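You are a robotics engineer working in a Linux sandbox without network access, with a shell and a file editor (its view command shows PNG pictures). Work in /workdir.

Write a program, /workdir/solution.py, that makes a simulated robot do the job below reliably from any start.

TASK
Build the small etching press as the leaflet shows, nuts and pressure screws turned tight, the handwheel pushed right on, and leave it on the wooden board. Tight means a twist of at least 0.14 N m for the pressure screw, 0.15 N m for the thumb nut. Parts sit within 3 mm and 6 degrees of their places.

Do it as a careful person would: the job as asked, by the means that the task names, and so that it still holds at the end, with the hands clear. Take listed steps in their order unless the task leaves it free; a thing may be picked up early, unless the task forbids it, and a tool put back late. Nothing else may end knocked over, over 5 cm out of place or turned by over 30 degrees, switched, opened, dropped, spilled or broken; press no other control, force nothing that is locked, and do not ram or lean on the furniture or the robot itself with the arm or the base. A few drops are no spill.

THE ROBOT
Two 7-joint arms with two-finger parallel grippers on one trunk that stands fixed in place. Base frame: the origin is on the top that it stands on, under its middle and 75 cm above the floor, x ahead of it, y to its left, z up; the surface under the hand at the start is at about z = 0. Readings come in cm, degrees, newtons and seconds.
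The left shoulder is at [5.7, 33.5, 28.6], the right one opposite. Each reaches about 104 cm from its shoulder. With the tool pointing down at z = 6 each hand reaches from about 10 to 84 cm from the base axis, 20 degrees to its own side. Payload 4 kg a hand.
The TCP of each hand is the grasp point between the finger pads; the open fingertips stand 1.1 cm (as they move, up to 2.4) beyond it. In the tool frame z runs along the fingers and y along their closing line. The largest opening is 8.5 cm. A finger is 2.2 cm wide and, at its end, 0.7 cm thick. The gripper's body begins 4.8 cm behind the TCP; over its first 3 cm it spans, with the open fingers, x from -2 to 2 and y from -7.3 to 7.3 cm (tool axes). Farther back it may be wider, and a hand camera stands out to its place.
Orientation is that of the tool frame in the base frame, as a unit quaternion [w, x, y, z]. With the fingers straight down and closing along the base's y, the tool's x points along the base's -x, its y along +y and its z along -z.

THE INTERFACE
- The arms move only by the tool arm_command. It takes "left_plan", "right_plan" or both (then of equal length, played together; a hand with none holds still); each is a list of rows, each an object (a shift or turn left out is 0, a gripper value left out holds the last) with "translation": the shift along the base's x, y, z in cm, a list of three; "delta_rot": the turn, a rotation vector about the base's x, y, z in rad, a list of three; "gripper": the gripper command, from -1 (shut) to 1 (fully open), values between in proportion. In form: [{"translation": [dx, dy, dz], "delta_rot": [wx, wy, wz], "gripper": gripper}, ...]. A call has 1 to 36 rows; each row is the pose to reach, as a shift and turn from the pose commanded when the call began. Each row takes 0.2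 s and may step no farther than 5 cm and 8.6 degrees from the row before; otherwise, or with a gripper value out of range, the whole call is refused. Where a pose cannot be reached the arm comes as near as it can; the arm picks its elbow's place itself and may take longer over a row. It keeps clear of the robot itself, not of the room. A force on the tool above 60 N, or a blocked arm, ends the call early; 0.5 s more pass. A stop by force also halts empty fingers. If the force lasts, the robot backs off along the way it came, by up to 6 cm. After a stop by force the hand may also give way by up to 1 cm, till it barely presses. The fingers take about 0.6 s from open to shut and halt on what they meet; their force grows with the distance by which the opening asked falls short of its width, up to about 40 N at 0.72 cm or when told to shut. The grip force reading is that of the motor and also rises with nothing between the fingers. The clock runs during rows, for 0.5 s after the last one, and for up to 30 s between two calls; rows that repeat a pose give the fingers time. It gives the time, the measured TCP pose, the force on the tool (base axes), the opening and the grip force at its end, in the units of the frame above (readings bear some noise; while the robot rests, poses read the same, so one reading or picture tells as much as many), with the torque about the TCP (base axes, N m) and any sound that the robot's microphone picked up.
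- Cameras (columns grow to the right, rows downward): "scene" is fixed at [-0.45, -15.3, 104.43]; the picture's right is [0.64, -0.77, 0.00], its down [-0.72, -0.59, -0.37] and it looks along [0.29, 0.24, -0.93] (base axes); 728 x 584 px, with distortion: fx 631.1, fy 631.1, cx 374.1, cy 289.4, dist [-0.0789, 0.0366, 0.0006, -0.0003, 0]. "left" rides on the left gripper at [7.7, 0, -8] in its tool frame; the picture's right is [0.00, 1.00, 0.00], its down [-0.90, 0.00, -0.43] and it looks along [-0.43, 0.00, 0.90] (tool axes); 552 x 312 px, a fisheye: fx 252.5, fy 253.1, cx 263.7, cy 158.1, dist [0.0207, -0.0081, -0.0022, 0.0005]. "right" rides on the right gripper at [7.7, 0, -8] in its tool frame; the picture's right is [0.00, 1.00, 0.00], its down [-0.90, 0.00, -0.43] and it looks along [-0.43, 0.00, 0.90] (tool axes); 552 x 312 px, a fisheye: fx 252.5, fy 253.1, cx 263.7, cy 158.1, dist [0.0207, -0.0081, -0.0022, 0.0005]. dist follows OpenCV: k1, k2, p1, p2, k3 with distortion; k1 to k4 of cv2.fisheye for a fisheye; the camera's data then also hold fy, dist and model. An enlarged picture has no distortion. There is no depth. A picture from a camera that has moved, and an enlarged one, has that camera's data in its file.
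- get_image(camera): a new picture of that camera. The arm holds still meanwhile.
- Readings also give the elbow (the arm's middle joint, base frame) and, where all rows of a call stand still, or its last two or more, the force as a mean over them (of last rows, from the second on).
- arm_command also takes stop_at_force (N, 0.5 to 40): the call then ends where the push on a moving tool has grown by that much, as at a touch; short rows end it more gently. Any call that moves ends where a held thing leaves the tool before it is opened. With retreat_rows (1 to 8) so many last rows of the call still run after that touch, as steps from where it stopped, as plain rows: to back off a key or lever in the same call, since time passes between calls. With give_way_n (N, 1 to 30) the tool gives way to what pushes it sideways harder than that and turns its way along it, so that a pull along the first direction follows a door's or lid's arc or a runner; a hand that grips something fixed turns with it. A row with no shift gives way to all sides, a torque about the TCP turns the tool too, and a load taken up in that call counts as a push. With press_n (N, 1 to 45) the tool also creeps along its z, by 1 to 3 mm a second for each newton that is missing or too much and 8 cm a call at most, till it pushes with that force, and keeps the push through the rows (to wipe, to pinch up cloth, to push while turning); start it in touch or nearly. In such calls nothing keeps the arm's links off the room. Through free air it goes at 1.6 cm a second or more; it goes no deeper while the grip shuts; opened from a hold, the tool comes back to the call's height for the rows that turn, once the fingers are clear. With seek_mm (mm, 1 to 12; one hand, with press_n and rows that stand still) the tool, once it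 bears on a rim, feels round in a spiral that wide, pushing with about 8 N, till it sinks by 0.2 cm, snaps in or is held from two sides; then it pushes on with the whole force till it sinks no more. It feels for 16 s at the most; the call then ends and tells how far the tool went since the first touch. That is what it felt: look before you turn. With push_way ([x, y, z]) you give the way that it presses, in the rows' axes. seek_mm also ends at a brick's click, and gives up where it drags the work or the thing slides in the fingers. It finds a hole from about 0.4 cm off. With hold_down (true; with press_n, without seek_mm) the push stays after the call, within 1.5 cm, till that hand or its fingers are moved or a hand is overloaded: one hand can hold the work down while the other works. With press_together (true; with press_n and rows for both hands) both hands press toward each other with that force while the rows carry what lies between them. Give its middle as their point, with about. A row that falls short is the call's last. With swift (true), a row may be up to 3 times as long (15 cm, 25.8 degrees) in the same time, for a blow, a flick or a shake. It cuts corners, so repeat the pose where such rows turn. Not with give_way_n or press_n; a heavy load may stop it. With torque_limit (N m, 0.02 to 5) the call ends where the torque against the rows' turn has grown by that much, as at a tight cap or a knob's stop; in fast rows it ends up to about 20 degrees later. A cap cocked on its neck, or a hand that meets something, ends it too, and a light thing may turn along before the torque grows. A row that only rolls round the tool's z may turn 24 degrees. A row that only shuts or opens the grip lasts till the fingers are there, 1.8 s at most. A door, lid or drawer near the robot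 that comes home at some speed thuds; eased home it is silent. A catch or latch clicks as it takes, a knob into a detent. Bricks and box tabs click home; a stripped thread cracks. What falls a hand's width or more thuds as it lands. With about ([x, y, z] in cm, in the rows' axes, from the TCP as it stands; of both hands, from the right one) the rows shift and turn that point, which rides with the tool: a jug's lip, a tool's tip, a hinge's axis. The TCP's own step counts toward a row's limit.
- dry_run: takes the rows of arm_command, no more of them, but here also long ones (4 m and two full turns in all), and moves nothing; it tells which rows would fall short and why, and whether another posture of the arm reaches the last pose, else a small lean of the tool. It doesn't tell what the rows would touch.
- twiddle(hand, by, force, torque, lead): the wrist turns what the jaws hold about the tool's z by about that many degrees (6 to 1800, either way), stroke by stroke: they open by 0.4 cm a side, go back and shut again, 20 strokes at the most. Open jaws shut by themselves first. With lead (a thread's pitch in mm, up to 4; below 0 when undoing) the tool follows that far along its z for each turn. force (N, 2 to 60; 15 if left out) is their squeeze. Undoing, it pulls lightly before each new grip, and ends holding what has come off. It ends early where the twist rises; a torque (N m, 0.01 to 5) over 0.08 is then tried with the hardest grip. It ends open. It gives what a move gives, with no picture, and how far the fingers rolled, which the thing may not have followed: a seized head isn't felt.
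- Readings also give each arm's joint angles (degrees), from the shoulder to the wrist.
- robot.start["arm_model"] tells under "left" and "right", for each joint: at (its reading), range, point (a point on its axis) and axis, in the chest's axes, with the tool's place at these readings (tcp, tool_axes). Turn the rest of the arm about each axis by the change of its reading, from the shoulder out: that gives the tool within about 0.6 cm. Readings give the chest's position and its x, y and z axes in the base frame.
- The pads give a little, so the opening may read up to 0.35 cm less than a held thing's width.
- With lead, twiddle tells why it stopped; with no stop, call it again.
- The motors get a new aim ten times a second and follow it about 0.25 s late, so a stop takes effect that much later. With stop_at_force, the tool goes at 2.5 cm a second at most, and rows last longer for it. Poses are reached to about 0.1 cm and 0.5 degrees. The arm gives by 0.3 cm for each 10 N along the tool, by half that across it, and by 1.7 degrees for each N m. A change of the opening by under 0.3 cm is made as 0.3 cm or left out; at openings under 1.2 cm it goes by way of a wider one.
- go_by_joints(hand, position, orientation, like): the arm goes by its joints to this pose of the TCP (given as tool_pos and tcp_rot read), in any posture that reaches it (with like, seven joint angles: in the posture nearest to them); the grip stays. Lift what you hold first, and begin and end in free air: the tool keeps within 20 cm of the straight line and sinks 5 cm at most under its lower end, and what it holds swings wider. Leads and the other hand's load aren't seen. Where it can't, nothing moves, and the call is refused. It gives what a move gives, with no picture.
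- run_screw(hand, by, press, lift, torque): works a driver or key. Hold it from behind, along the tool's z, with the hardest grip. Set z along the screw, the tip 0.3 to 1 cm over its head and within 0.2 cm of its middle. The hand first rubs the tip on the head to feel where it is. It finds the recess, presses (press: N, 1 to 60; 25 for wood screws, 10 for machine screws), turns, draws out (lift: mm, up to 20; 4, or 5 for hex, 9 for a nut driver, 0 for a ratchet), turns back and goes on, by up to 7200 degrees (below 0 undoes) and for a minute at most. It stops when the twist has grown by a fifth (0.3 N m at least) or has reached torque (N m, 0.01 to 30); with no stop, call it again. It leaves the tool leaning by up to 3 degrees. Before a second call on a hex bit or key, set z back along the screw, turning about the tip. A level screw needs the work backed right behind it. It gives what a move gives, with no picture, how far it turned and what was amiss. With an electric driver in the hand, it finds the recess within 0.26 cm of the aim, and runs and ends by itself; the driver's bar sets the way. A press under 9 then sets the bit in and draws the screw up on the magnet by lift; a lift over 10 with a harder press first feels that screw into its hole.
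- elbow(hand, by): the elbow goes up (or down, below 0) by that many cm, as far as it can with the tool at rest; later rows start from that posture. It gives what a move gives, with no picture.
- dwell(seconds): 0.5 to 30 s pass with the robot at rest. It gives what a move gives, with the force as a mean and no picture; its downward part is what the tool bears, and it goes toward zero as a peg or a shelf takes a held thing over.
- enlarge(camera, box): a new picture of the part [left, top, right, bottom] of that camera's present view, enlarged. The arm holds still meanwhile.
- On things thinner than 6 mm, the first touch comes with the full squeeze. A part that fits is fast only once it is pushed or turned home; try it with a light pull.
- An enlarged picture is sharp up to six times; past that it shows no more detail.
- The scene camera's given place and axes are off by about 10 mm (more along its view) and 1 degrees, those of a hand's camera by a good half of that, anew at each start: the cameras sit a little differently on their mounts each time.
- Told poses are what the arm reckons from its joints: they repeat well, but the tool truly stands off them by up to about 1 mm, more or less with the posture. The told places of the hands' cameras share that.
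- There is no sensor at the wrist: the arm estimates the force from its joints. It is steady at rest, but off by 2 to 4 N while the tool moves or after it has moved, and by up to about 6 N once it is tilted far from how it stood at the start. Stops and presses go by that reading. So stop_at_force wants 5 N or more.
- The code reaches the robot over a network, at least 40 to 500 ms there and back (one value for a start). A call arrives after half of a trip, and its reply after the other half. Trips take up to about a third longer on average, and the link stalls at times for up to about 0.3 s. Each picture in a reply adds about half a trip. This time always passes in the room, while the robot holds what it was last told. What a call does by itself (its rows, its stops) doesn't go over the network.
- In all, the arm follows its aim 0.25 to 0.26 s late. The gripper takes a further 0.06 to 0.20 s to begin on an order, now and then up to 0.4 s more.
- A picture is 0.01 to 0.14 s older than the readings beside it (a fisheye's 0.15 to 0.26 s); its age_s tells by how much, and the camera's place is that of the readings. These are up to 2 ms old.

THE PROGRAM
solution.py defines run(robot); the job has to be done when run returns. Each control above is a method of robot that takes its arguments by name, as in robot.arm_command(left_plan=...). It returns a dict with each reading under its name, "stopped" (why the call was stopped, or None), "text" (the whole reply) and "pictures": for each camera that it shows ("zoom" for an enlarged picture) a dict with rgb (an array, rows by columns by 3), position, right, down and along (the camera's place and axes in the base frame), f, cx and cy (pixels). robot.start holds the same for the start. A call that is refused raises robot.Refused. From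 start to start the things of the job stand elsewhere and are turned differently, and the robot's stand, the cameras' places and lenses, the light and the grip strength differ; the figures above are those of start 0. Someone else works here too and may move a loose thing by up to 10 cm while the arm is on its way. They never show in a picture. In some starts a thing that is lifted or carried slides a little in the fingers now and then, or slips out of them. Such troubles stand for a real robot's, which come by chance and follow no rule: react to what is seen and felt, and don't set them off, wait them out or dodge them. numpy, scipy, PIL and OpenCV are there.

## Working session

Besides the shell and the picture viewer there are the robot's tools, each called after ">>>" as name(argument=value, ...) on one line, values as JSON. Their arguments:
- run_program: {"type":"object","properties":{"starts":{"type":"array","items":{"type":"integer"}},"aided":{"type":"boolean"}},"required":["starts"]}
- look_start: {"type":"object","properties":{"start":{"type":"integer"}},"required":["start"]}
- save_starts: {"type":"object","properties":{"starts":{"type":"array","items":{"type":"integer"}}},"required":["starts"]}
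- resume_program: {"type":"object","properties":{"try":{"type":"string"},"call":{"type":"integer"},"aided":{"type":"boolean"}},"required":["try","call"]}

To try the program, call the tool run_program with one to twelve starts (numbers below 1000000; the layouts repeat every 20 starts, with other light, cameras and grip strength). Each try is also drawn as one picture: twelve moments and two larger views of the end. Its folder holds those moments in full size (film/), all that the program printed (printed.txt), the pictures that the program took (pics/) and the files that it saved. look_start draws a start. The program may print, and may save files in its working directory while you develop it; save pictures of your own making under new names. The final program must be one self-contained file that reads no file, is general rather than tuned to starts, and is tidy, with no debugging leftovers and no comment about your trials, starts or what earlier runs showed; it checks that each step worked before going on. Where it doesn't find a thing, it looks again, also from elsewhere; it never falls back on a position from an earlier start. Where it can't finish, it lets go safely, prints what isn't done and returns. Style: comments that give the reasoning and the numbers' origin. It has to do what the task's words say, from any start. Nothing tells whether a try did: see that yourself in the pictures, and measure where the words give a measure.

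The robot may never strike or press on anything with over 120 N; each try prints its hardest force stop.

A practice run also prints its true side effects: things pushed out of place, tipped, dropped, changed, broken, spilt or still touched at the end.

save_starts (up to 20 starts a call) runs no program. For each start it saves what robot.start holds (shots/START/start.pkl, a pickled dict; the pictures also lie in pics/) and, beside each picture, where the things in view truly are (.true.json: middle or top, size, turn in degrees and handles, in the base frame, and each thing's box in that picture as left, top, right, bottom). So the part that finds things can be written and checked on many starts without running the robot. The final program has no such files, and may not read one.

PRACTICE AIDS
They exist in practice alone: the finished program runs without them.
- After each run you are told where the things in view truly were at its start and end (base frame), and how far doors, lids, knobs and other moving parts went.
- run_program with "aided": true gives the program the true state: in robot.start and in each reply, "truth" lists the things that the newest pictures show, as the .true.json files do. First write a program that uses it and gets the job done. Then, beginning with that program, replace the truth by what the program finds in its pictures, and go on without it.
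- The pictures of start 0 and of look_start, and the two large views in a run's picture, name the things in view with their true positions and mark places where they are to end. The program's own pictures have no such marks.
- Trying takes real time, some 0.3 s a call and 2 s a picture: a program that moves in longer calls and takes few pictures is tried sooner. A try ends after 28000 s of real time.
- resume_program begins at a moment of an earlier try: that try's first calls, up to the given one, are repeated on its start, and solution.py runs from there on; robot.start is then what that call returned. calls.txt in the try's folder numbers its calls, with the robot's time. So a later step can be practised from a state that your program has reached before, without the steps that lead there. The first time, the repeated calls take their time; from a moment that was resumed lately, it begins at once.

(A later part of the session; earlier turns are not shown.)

```bash
cd /workdir && cat src/e_arm.py dev/log.py dev/t_wheel.py dev/x_7.py dev/x_12.py dev/env.py dev/sub.py
```

```text
# ----------------------------------------------------------------------------------------------
# An arm: its kinematics, its gripper's bulk, its moves and its camera
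# ----------------------------------------------------------------------------------------------

DOWN = turn(y=180)  # fingers down, closing along y, with the camera on the side of -x
WIDEST = 8.5
MOST_LEAN = 61  # degrees: any flatter, and the wrist would sweep over the parts at under 4 cm


def tool_pose(x, y, z, yaw=0.0):
    return shift(x, y, z) @ turn(z=yaw) @ DOWN


def lean_of(tool):
    return tilt_of(tool @ DOWN)


def tip_depth(opening):
    """The fingertips beyond the TCP: they swing on 5.75 cm links, and stand at 1.1 when open."""
    return 1.1 + math.sqrt(5.75 ** 2 - (opening / 2 - 0.55) ** 2) - 4.4


def finger_solids(opening):
    half, tip = opening / 2, tip_depth(opening)
    pad = box((-1.1, 1.1), (half, half + .7), (tip - 3.75, tip))
    backing = slab((-.7, .7), [(half + .7, tip - .1), (half + 1.4, tip - .8),
                               (half + 1.4, tip - 3.75), (half + .7, tip - 3.75)])
    links = slab((-1.95, 1.95), [(half + .1, tip - 3.9), (half + 1.5, tip - 3.75), (half + 3.1, tip - 5),
                                 (half + 3.1, tip - 6.5), (3.5, -9), (.7, -7)])
    # The outer knuckles stay 6.3 out even when the fingers are shut.
    out, back = 6.3 + 0.08 * opening, -6.3 - 0.28 * opening
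    knuckle = slab((-1, 1), [(half + 3.1, tip - 4.8), (out, back + .6), (out, back - .6), (3, -9), (half + 2, tip - 5)])
    return mirrored([pad, backing, links, knuckle], 1)


@functools.cache
def hand_shape(opening):
    """The fingers, the gripper's body, the wrist, the camera and the sensor head on the wrist."""
    return Shape('black', finger_solids(opening) + [
        box((-2, 2), (-3.7, 3.7), (-7.8, -4.8)), lathe([(-7.8, 3.8), (-14, 3.8)], sides=12),
        lathe([(-14, 4.7), (-33, 4.7)], sides=12), box((3, 9.4), (-1.8, 1.8), (-10, -6.4)),
        box((3, 7.6), (-4.5, 4.5), (-19, -15))], step=1.0)


class Mishap(Exception):
    """A part has slipped or a move went wrong; the step is begun again."""


class Arm:
    def __init__(self, robot, side):
        self.robot, self.side = robot, side
        self.holding = 0.0  # the width of the part in the fingers
        self.note(robot.start)
        self.lens = robot.start['pictures'][side]
        self.mount = inv(self.pose) @ camera_pose(self.lens)
        model = robot.start['arm_model'][side]
        chest = pose_from(robot.start['chest position'], robot.start['chest axes'])
        self.pivots = apply(chest, model['point'])
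        self.axes = np.array(model['axis']) @ chest[:3, :3].T
        self.home = chest @ pose_from(model['tcp'], model['tool_axes'])
        self.home_joints, self.limits = np.array(model['at']), np.array(model['range'])
        self.shoulder = self.pivots[1]

    def note(self, reply):
        def read(name):
            return np.array(reply[f'{self.side}_{name}'], float)

        self.pose = shift(*read('tool_pos'))
        self.pose[:3, :3] = Rotation.from_quat(np.roll(read('tcp_rot'), -1)).as_matrix()
        self.joints, self.opening = read('joint angles'), float(read('opening'))
        if self.opening < self.holding - 0.35:
            self.holding = 0.0
            raise Mishap('a part slipped')
        return reply

    # Kinematics

    def forward(self, joints):
        """The tool's pose, and how it shifts (cm) and turns (rad) per rad of each joint."""
        moved, pivots, axes = np.eye(4), [], []
        for pivot, axis, angle in zip(self.pivots, self.axes, joints - self.home_joints):
            pivots.append(apply(moved, pivot))
            axes.append(moved[:3, :3] @ axis)
            moved = moved @ shift(*pivot) @ turn(*axis * angle) @ shift(*-pivot)
        pose = moved @ self.home
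        return pose, np.hstack([np.cross(axes, pose[:3, 3] - np.array(pivots)), axes]).T

    def solve(self, pose):
        """The joints for a pose with the elbow straight up (joint 3 at 0), or None."""
        wrist = apply(pose, (0, 0, -31)) - self.shoulder
        # An upper arm of 42 and a forearm of 31.4 cm, folded by 143 to 16 degrees, span this.
        span = norm(wrist)
        if not 25.4 < span < 72.7:
            return None
        bend = 180 - math.degrees(math.acos((42 ** 2 + 31.4 ** 2 - span ** 2) / (2 * 42 * 31.4)))
        lift = math.degrees(math.acos(wrist[2] / span) - math.asin(31.4 * math.sin(math.radians(bend)) / span))
        heading = math.degrees(math.atan2(wrist[1], wrist[0]))
        joints = np.array([heading * np.sign(self.axes[0, 2]), lift, 0, bend, 0, 180 - lift - bend, 0])
        joints[6] = turn_of(inv(self.forward(joints)[0]) @ pose)[2] * np.sign(self.axes[6] @ self.home[:3, 2])
        for _ in range(25):
            reached, slopes = self.forward(joints)
            miss = np.r_[pose[:3, 3] - reached[:3, 3], np.radians(turn_of(pose @ inv(reached)))]
            if norm(miss[:3]) < 0.02 and norm(miss[3:]) < 0.001:
                joints = wrap(joints)
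                spare = np.minimum(joints - self.limits[:, 0], self.limits[:, 1] - joints)
                return joints if spare.min() > 1.5 and spare[6] > 8 else None
            slopes[:, 2] = 0
            step = np.degrees(np.linalg.lstsq(slopes, miss, rcond=None)[0])
            joints = joints + step / max(1, abs(step).max() / 20)
        return None

    # Moves

    def off(self, goal):
        """How far the tool is from a pose, with 3 degrees counting as 1 cm."""
        return norm((self.pose - goal)[:3, 3]) + norm(turn_of(inv(goal) @ self.pose)) / 3

    def rows_to(self, goal, step, spin=0.0):
        """Rows along the straight line; spin says which way round the vertical the tool goes."""
        way = goal[:3, 3] - self.pose[:3, 3]
        rest = turn_of(turn(z=-spin) @ goal @ inv(self.pose))
        count = max(1, math.ceil(norm(way) / step), math.ceil((abs(spin) + norm(rest)) / 8))
        return [{'translation': list(way * part),
                 'delta_rot': list(np.radians(turn_of(turn(z=spin * part) @ turn(*rest * part))))}
                for part in np.arange(1, count + 1) / count]

    def play(self, rows, opening=None, **options):
        if opening is not None:
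            rows = [{**row, 'gripper': min(1.0, 2 * opening / WIDEST - 1)} for row in rows]
        return self.note(self.robot.arm_command(**{f'{self.side}_plan': rows}, **options))

    def move(self, goal, opening=None, step=3.0, spin=0.0, **options):
        """Gives why the move was stopped, or None."""
        rows = self.rows_to(goal, step, spin)
        while len(rows) > 35:
            stopped = self.play(rows[:35], opening, **options)['stopped']
            if stopped:
                return stopped
            spin *= 1 - 35 / len(rows)
            rows = self.rows_to(goal, step, spin)
        return self.play(rows + rows[-1:], opening, **options)['stopped']

    def settle(self, goal, within, way=(0, 0, 1)):
        """The joints stick by about 0.05 cm, so the last bit across the way is asked for again.
        Whether the tool got near the pose at all."""
        for _ in range(3):
            stopped, miss = self.move(goal), (self.pose - goal)[:3, 3]
            if stopped or norm(np.cross(miss, way)) < within and norm(miss) < 0.12:
                break
        return not stopped and self.off(goal) < 0.7

    def grip(self, opening):
        self.holding = 0.0
        self.play([{}] * 3, opening)
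        return self.opening

    def twiddle(self, by, pitch, torque):
        """Gives how many degrees the fingers rolled, and whether they ended at that twist.
        They squeeze all they can: a light grip slips before the twist is felt to rise."""
        self.holding = 0.0
        reply = self.note(self.robot.twiddle(hand=self.side, by=by, force=60, torque=torque, lead=pitch))
        return abs(reply['fingers rolled']), 'torque asked for' in reply['text']

    def go_by_joints(self, pose, joints):
        """Whether the robot found a way."""
        quaternion = np.roll(Rotation.from_matrix(pose[:3, :3]).as_quat(), 1)
        try:
            self.note(self.robot.go_by_joints(hand=self.side, position=list(pose[:3, 3]),
                                              orientation=list(quaternion), like=list(joints)))
        except self.robot.Refused:
            return False
        return True

    # The camera

    def look(self, points):
        """An enlarged picture that takes in these points. The fisheye is nearly equidistant."""
        rays = apply(inv(self.pose @ self.mount), points)
        off = np.hypot(rays[:, :1], rays[:, 1:2]) + 1e-9
        pixels = self.lens['f'] * np.arctan2(off, rays[:, 2:]) * rays[:, :2] / off
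        pixels += self.lens['cx'], self.lens['cy']
        size = np.array(self.lens['rgb'].shape[1::-1])
        corners = np.clip(pixels.min(0), 0, size - 30), np.clip(pixels.max(0), 30, size)
        reply = self.robot.enlarge(camera=self.side, box=[int(v) for v in np.ravel(corners)])
        picture = Picture(reply['pictures']['zoom'], self.pose @ self.mount)
        picture.tool, picture.fingers = self.pose, Bulk(finger_solids(self.opening))
        return picture



# ---- development only ----
import pickle, time as _time
from PIL import Image
np.set_printoptions(suppress=True, linewidth=170, precision=3)
_N = [0]
def overlay(picture, items):
    im = np.clip(picture.rgb, 0, 255).astype(np.uint8).copy()
    for shape, pose in items:
        _, px, _ = edges_in(picture, shape, inv(picture.pose) @ pose, [(picture.fingers, picture.tool)], 500)
        for u in px:
            cv2.circle(im, (int(u[0] * 16), int(u[1] * 16)), 10, (255, 0, 255), -1, cv2.LINE_AA, 4)
    return im
def pstr(p):
    return f'{np.round(p[:3,3],3)} {np.round(turn_of(p),2)}'
def log(tag, *what):
    out, items, pic = [], [], None
    what = list(what)
    while what:
        w = what.pop(0)
        if isinstance(w, Picture): pic = w
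        elif isinstance(w, Shape): items.append((w, what[0]))
        elif isinstance(w, np.ndarray) and w.shape == (4, 4): out.append(pstr(w))
        elif isinstance(w, float): out.append(f'{w:.3f}')
        else: out.append(str(w))
    if pic is not None:
        _N[0] += 1
        name = f'v{_N[0]:03d}_{tag.replace(" ", "_")}'
        Image.fromarray(overlay(pic, items)).save(name + '.jpg', quality=88)
        pickle.dump(dict(data=dict(rgb=pic.rgb, f=pic.focal, cx=pic.centre[0], cy=pic.centre[1]), pose=pic.pose, tool=pic.tool,
                         opening=pic.opening, poses=[p for _, p in items]), open(name + '.pkl', 'wb'))
        out.append('-> ' + name)
    note(f'[{_CALLS[0]}|{_CALLS[1]:.0f}s]', tag, *out)
def note(*a):
    with open('log.txt', 'a') as f: print(*a, file=f)
_CALLS = [0, 0.0]
_look = Arm.look
def _look2(self, *a, **k):
    p = _look(self, *a, **k); p.opening = self.opening; return p
Arm.look = _look2
_anote = Arm.note
def _anote2(self, reply):
    self.reply, self.force = reply, np.array(reply[self.side + '_force']); return _anote(self, reply)
Arm.note = _anote2
_pinit = Picture.__init__
def _pinit2(self, data, pose):
    _pinit(self, data, pose); self.rgb = data['rgb']
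Picture.__init__ = _pinit2
class Spy:
    def __init__(s, r): s._r = r; s.start = r.start; s.Refused = r.Refused
    def __getattr__(s, n):
        f = getattr(s._r, n)
        def g(**k):
            _CALLS[0] += 1
            try: r = f(**k)
            except s.Refused as e:
                note('REFUSED', n, e); raise
            _CALLS[1] = r.get('time_s', _CALLS[1]) if isinstance(r, dict) else _CALLS[1]
            t = r.get('text', '')
            extra = [l for l in t.splitlines() if l.strip() and not l.startswith(('time_s', 'left_', 'right_', 'chest', 'left joints allow', 'right joints allow'))]
            if n not in ('enlarge', 'get_image') and extra: note(f'   <{_CALLS[0]} {n}>', ' | '.join(extra)[:600])
            return r
        return g
def st(arm, tag=''):
    r = arm.reply
    log(tag, arm.side, np.round(arm.pose[:3, 3], 2), np.round(turn_of(arm.pose @ inv(DOWN)), 2), 'F', arm.force, 'M', r[arm.side + '_moment'], 'w', arm.opening, r[arm.side + '_grasp_force'])
def save_state(job, k):
    pickle.dump(dict(k=k, mounts=[a.mount for a in job.arms], frame=job.frame, board=job.board, busy=job.busy.side,
        holders=[(k.name, p) for k, p in job.holders], loose=[(p.kind.name, p.pose) for p in job.loose], built=[(p.kind.name, p.pose) for p in job.built]), open(f'state{k}.pkl', 'wb'))
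    note(f'STATE {k} after call {_CALLS[0]}')
def load_state(job, path):
    d = pickle.load(open(path, 'rb'))
    for a, m in zip(job.arms, d['mounts']):
        a.mount = m
        if a.side == d['busy']: job.busy = a
    job.frame, job.board = d['frame'], d['board']
    job.loose = [Part(KINDS[n], p) for n, p in d['loose']]; job.built = [Part(KINDS[n], p) for n, p in d['built']]
    job.holders = [(KINDS[n], p) for n, p in d.get('holders', [])]
    if not job.holders:
        d0 = pickle.load(open(path[:path.rindex('state')] + 'state0.pkl', 'rb'))
        job.holders = [(KINDS[n], p @ inv(KINDS[n].stowed[0])) for n, p in d0['loose'] if KINDS[n].holder]
    return d['k']
class _Start:
    def __init__(s, r, n):
        s._r = r; s.Refused = r.Refused; s.start = pickle.load(open(f'/workdir/shots/{n}/start.pkl', 'rb'))
    def __getattr__(s, n): return getattr(s._r, n)
def resumed(robot, n, path):
    job = Job(Spy(_Start(robot, n))); k = load_state(job, path)
    r = job.robot.dwell(seconds=0.5)
    for a in job.arms: a.note(r)
    return job, k
_TRUTH = {}
def truth(job):
    r = job.robot.get_image(camera='scene')
    Image.fromarray(r['pictures']['scene']['rgb']).save(f'scene{_CALLS[0]}.jpg')
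    for t in r.get('truth') or []: note('   TRUTH', t['name'], t.get('centre', t.get('top')), t.get('yaw'), t.get('tilt'))
exec(open('/workdir/dev/env.py').read())
def raw(run, n):
    d = json.load(open(f'/workdir/runs/{run}/pics/{n:03d}_zoom.json')); d['rgb'] = np.array(Image.open(f'/workdir/runs/{run}/pics/{n:03d}_zoom.png').convert('RGB'))
    p = Picture(d, camera_pose(d)); p.tool = shift(z=500); p.fingers = Bulk(finger_solids(8.5)); p.opening = 8.5
    return p
BUILT = [s.part for s in leaflet()[:-1]]
def frame_of(p, near):
    st_ = [shift(z=BOARD + z) @ turn(z=y) for y in (-2, 0, 2) for z in np.arange(-1.5, 1.6, .5)]
    out = []
    for _, g in scan(p, FRAME, st_, near, 2.5, 0.14, keep=4):
        for reach in (0.7, 0.3):
            g, m = fit(FRAME, p, g, [1, 1, 1, 2, 2, 2], reach, [(b.shape, g @ b.pose) for b in BUILT])
        out.append((g, m))
    return best_of(out)
def hexfit(p, fr):
    ax = fr @ shift(z=6.4); th = [(FRAME, fr)] + [(b.shape, fr @ b.pose) for b in BUILT if b.shape is not UPPER_ROLLER]
    res = [fit(HEX_END, p, ax @ turn(x=a), [.1, .1, .05, 10, .1, .1], 0.15, th, ax @ shift(-8)) for a in (0, -20, 20, -10, 10, 30)]
    return res
def wheelfit(p, fr):
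    th = [(FRAME, fr)] + [(b.shape, fr @ b.pose) for b in BUILT]
    res = []
    for d in (0, 1.4, 1.8):
      for t, y in ((0, 0), (-8, 0), (-15, 0), (-15, 6), (0, 20), (0, -20)):
        for ph in (-25, -10, 5, 20):
            g = fr @ shift(-7.7 - d, 0, 6.4) @ turn(y=t) @ turn(z=y) @ turn(x=ph)
            res.append(fit(WHEEL, p, g, [.2, .2, .2, 8, 5, 5], 0.3, th))
    return best_of(res)
if __name__ == '__main__':
    ims = []
    for run, near, hx, wh in (('022_start62', (27, 1.1), 708, (757, 766)), ('022_start72', (32, 1.1), 829, (876,)), ('022_start81', (27, 1.1), 820, (859, 886, 913))):
        fr, m = frame_of(raw(run, hx - 1), near); p = raw(run, hx)
        r = hexfit(p, fr); print(run, 'frame', round(m, 2), 'hex', [(round(wrap(turn_of(inv(fr) @ g)[0], 60), 1), round(mm, 2)) for g, mm in r])
        ims.append(overlay(p, [(HEX_END, best_of(r)[0])]))
        for w in wh:
            fr, m = frame_of(raw(run, w - 1), near); p = raw(run, w); g, mm = wheelfit(p, fr)
            print('   wheel', w, round(m, 2), pstr(inv(fr) @ g), round(mm, 2)); ims.append(overlay(p, [(WHEEL, g)]))
    sheet(ims, '/tmp/a.png', 3)
def run(robot):
    job = Job(Spy(robot)); steps = leaflet()
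    try:
        job.build(steps)
        save_state(job, 18)
        print('done')
    except Exception as e:
        import traceback; note(traceback.format_exc()); print('FAILED', len(job.built), repr(e))
        truth(job)
    job.withdraw()
def run(robot):
    job = Job(Spy(robot)); job.prepare(); save_state(job, 0); job.withdraw()
import pickle,time,glob,sys,os,json
for _f in sorted(glob.glob('/workdir/src/[a-y]_*.py')): exec(compile(open(_f).read(),_f,'exec'))
np.set_printoptions(suppress=True,linewidth=170,precision=3)
class FakeRobot:
    class Refused(Exception): pass
    def __init__(s,n): s.start=pickle.load(open(f'/workdir/shots/{n}/start.pkl','rb'))
exec(compile(open('/workdir/dev/log.py').read(),'log.py','exec'))
def load(p):
    d=pickle.load(open(p,'rb')); pic=Picture(d['data'],d['pose']); pic.tool=d['tool']; pic.opening=d['opening']; pic.fingers=Bulk(finger_solids(d['opening'])); pic.poses=d['poses']; return pic
def sheet(ims,out='/tmp/a.png',cols=3):
    h=max(i.shape[0] for i in ims);w=max(i.shape[1] for i in ims)
    W=np.zeros((h*((len(ims)+cols-1)//cols),w*cols,3),np.uint8)
    for k,i in enumerate(ims): W[(k//cols)*h:(k//cols)*h+i.shape[0],(k%cols)*w:(k%cols)*w+i.shape[1]]=i
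    Image.fromarray(W).save(out)
def sub(path, old, new):
    path = '/workdir/src/' + path
    s = open(path).read(); assert s.count(old) == 1, (path, old, s.count(old)); open(path, 'w').write(s.replace(old, new))
```

```bash
cd /workdir && ls runs | tail -30 && ls runs/020_start5*/v*hex.pkl runs/020_start*/v*hex.pkl | sort -u && grep -H " hex " runs/0*/log.txt | cut -c1-220 | tail -50
```

```text
019_start9
020_start50
020_start51
020_start52
020_start53
020_start54
020_start55
020_start56
020_start57
020_start58
020_start59
020_start61
020_start69
021_start54
022_start60
022_start62
022_start63
022_start64
022_start65
022_start66
022_start67
022_start68
022_start72
022_start74
022_start81
022_start89
024_start62
024_start63
024_start72
024_start81
runs/020_start50/v098_hex.pkl
runs/020_start51/v094_hex.pkl
runs/020_start52/v104_hex.pkl
runs/020_start53/v097_hex.pkl
runs/020_start54/v100_hex.pkl
runs/020_start55/v094_hex.pkl
runs/020_start56/v093_hex.pkl
runs/020_start57/v090_hex.pkl
runs/020_start58/v093_hex.pkl
runs/020_start59/v087_hex.pkl
runs/020_start61/v147_hex.pkl
runs/020_start69/v091_hex.pkl
runs/011_start0/log.txt:[15|2096s] hex [31.818 11.118  7.347] [ 0.02  0.01 -0.54] 0.000 [0.  0.  6.4] [ 0. -0.  0.] -> v003_hex
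runs/011_start0/log.txt:[18|2097s] hex [31.818 11.118  7.347] [ 0.02  0.01 -0.54] 0.000 [0.  0.  6.4] [ 0. -0.  0.] -> v005_hex
runs/012_start0/log.txt:[6|2085s] hex [31.806 11.088  7.258] [-21.96   0.11  -0.55] 0.808 [-0.011 -0.029  6.311] [-21.98  -0.    -0.02]
runs/012_start0/log.txt:[6|2085s] hex [31.799 11.135  7.352] [-7.72  0.04 -0.52] 0.963 [-0.019  0.017  6.406] [-7.75 -0.01  0.02] -> v001_hex
runs/012_start0/log.txt:[6|2085s] hex [31.806 11.082  7.295] [37.03 -0.17 -0.55] 0.664 [-0.012 -0.036  6.349] [37.01 -0.01 -0.02]
runs/012_start0/log.txt:[10|2089s] hex [31.848 11.051  7.346] [-39.22   0.2   -0.52] 0.224 [ 0.031 -0.067  6.4  ] [-39.24   0.    -0.  ]
runs/012_start0/log.txt:[10|2089s] hex [31.795 10.983  7.325] [-2.47  0.04 -0.56] 0.371 [-0.021 -0.135  6.379] [-2.49  0.01 -0.02] -> v002_hex
runs/012_start0/log.txt:[10|2089s] hex [31.812 10.992  7.327] [-1.18  0.03 -0.56] 0.286 [-0.005 -0.126  6.38 ] [-1.2   0.01 -0.03]
runs/012_start0/log.txt:[14|2095s] hex [31.755 11.145  7.328] [-7.86  0.06 -0.55] 0.987 [-0.063  0.026  6.382] [-7.89  0.01 -0.02]
runs/012_start0/log.txt:[14|2095s] hex [31.755 11.145  7.328] [-7.83  0.06 -0.55] 0.987 [-0.063  0.026  6.382] [-7.85  0.01 -0.02] -> v003_hex
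runs/012_start0/log.txt:[14|2095s] hex [31.746 11.08   7.36 ] [27.22 -0.13 -0.54] 0.503 [-0.071 -0.038  6.414] [27.2  -0.01 -0.01]
runs/012_start0/log.txt:[18|2106s] hex [31.857 11.12   7.281] [-7.6   0.05 -0.52] 0.979 [0.04  0.002 6.335] [-7.62 -0.    0.01]
runs/012_start0/log.txt:[18|2106s] hex [31.857 11.12   7.281] [-7.58  0.05 -0.52] 0.980 [0.04  0.002 6.335] [-7.6  -0.    0.01] -> v004_hex
runs/012_start0/log.txt:[18|2106s] hex [31.857 11.188  7.299] [11.53 -0.03 -0.5 ] 0.598 [0.039 0.071 6.353] [11.51  0.01  0.03]
runs/013_start0/log.txt:[6|2085s] hex [31.736 11.131  7.34 ] [-7.76  0.05 -0.56] 0.962 [-0.082  0.013  6.393] [-7.78  0.   -0.03] -> v001_hex
runs/014_start22/log.txt:[727|2746s] hex [26.757  1.062  7.339] [ 6.5  -0.09 -0.76] 0.983 [-0.041 -0.046  6.426] [ 6.52 -0.01  0.02] -> v122_hex
runs/014_start25/log.txt:[599|1952s] hex [31.78   6.081  7.28 ] [-7.58 -0.   -0.18] 0.948 [-0.028  0.037  6.378] [-7.58 -0.    0.  ] -> v094_hex
runs/014_start27/log.txt:[603|2242s] hex [31.911 11.165  7.284] [-7.5  -0.02 -0.07] 0.992 [0.049 0.026 6.375] [-7.49 -0.    0.01] -> v097_hex
runs/016_start36/log.txt:[611|2265s] hex [31.702  5.985  7.245] [-14.11   0.07  -0.21] 0.795 [-0.071  0.009  6.374] [-14.07   0.01  -0.02] -> v101_hex
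runs/016_start37/log.txt:[584|2068s] hex [31.753  6.113  7.33 ] [-13.88  -0.01  -0.26] 0.790 [-0.083  0.015  6.409] [-13.89   0.01  -0.02] -> v096_hex
runs/016_start49/log.txt:[616|2314s] hex [26.822 16.041  7.295] [-13.2    0.02  -0.22] 0.911 [-0.069  0.01   6.404] [-13.18   0.02  -0.04] -> v100_hex
runs/020_start50/log.txt:[679|2310s] hex [31.896 16.155  7.305] [-7.69  0.01 -0.45] 0.888 [0.059 0.043 6.402] [-7.71 -0.01 -0.01] -> v098_hex
runs/020_start51/log.txt:[665|2271s] hex [31.739  6.01   7.314] [ 7.46 -0.01 -0.18] 0.889 [-0.073 -0.052  6.423] [ 7.49 -0.01  0.03] -> v094_hex
runs/020_start52/log.txt:[724|2317s] hex [31.859  1.068  7.318] [-11.08  -0.03  -0.28] 0.970 [-0.001  0.011  6.385] [-11.11   0.02  -0.03] -> v104_hex
runs/020_start53/log.txt:[692|2367s] hex [31.837  1.078  7.329] [-13.3    0.04  -0.42] 0.881 [ 0.01 -0.    6.42] [-13.32   0.02  -0.04] -> v097_hex
runs/020_start54/log.txt:[690|2288s] hex [31.763 -3.956  7.313] [48.84 -0.17 -0.27] 0.974 [-0.033  0.003  6.409] [48.85  0.   -0.03] -> v100_hex
runs/020_start55/log.txt:[632|2257s] hex [31.822  6.124  7.314] [-13.84   0.12  -0.73] 0.792 [-0.051 -0.004  6.408] [-13.92   0.02  -0.03] -> v094_hex
runs/020_start56/log.txt:[636|2314s] hex [31.814  6.115  7.277] [-12.53   0.05  -0.24] 0.973 [0.003 0.019 6.398] [-12.51   0.01  -0.02] -> v093_hex
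runs/020_start57/log.txt:[642|2246s] hex [31.818  6.065  7.251] [-14.52   0.06  -0.36] 0.767 [0.003 0.016 6.367] [-14.51   0.02  -0.04] -> v090_hex
runs/020_start58/log.txt:[632|2278s] hex [31.882  6.079  7.259] [-11.77   0.04  -0.48] 0.979 [0.009 0.004 6.375] [-11.79   0.01  -0.01] -> v093_hex
runs/020_start59/log.txt:[605|2096s] hex [31.836  6.104  7.27 ] [-16.14   0.01  -0.2 ] 0.771 [0.002 0.01  6.37 ] [-16.11   0.01  -0.01] -> v087_hex
runs/020_start61/log.txt:[903|3453s] hex [26.788  1.256  7.167] [-7.55 -0.03 -0.23] 0.959 [-0.026 -0.002  6.427] [-7.58 -0.02  0.04] -> v147_hex
runs/020_start69/log.txt:[644|2338s] hex [26.868 16.108  7.312] [47.7  -0.17 -0.39] 0.963 [-0.017  0.016  6.405] [47.7   0.   -0.02] -> v091_hex
```

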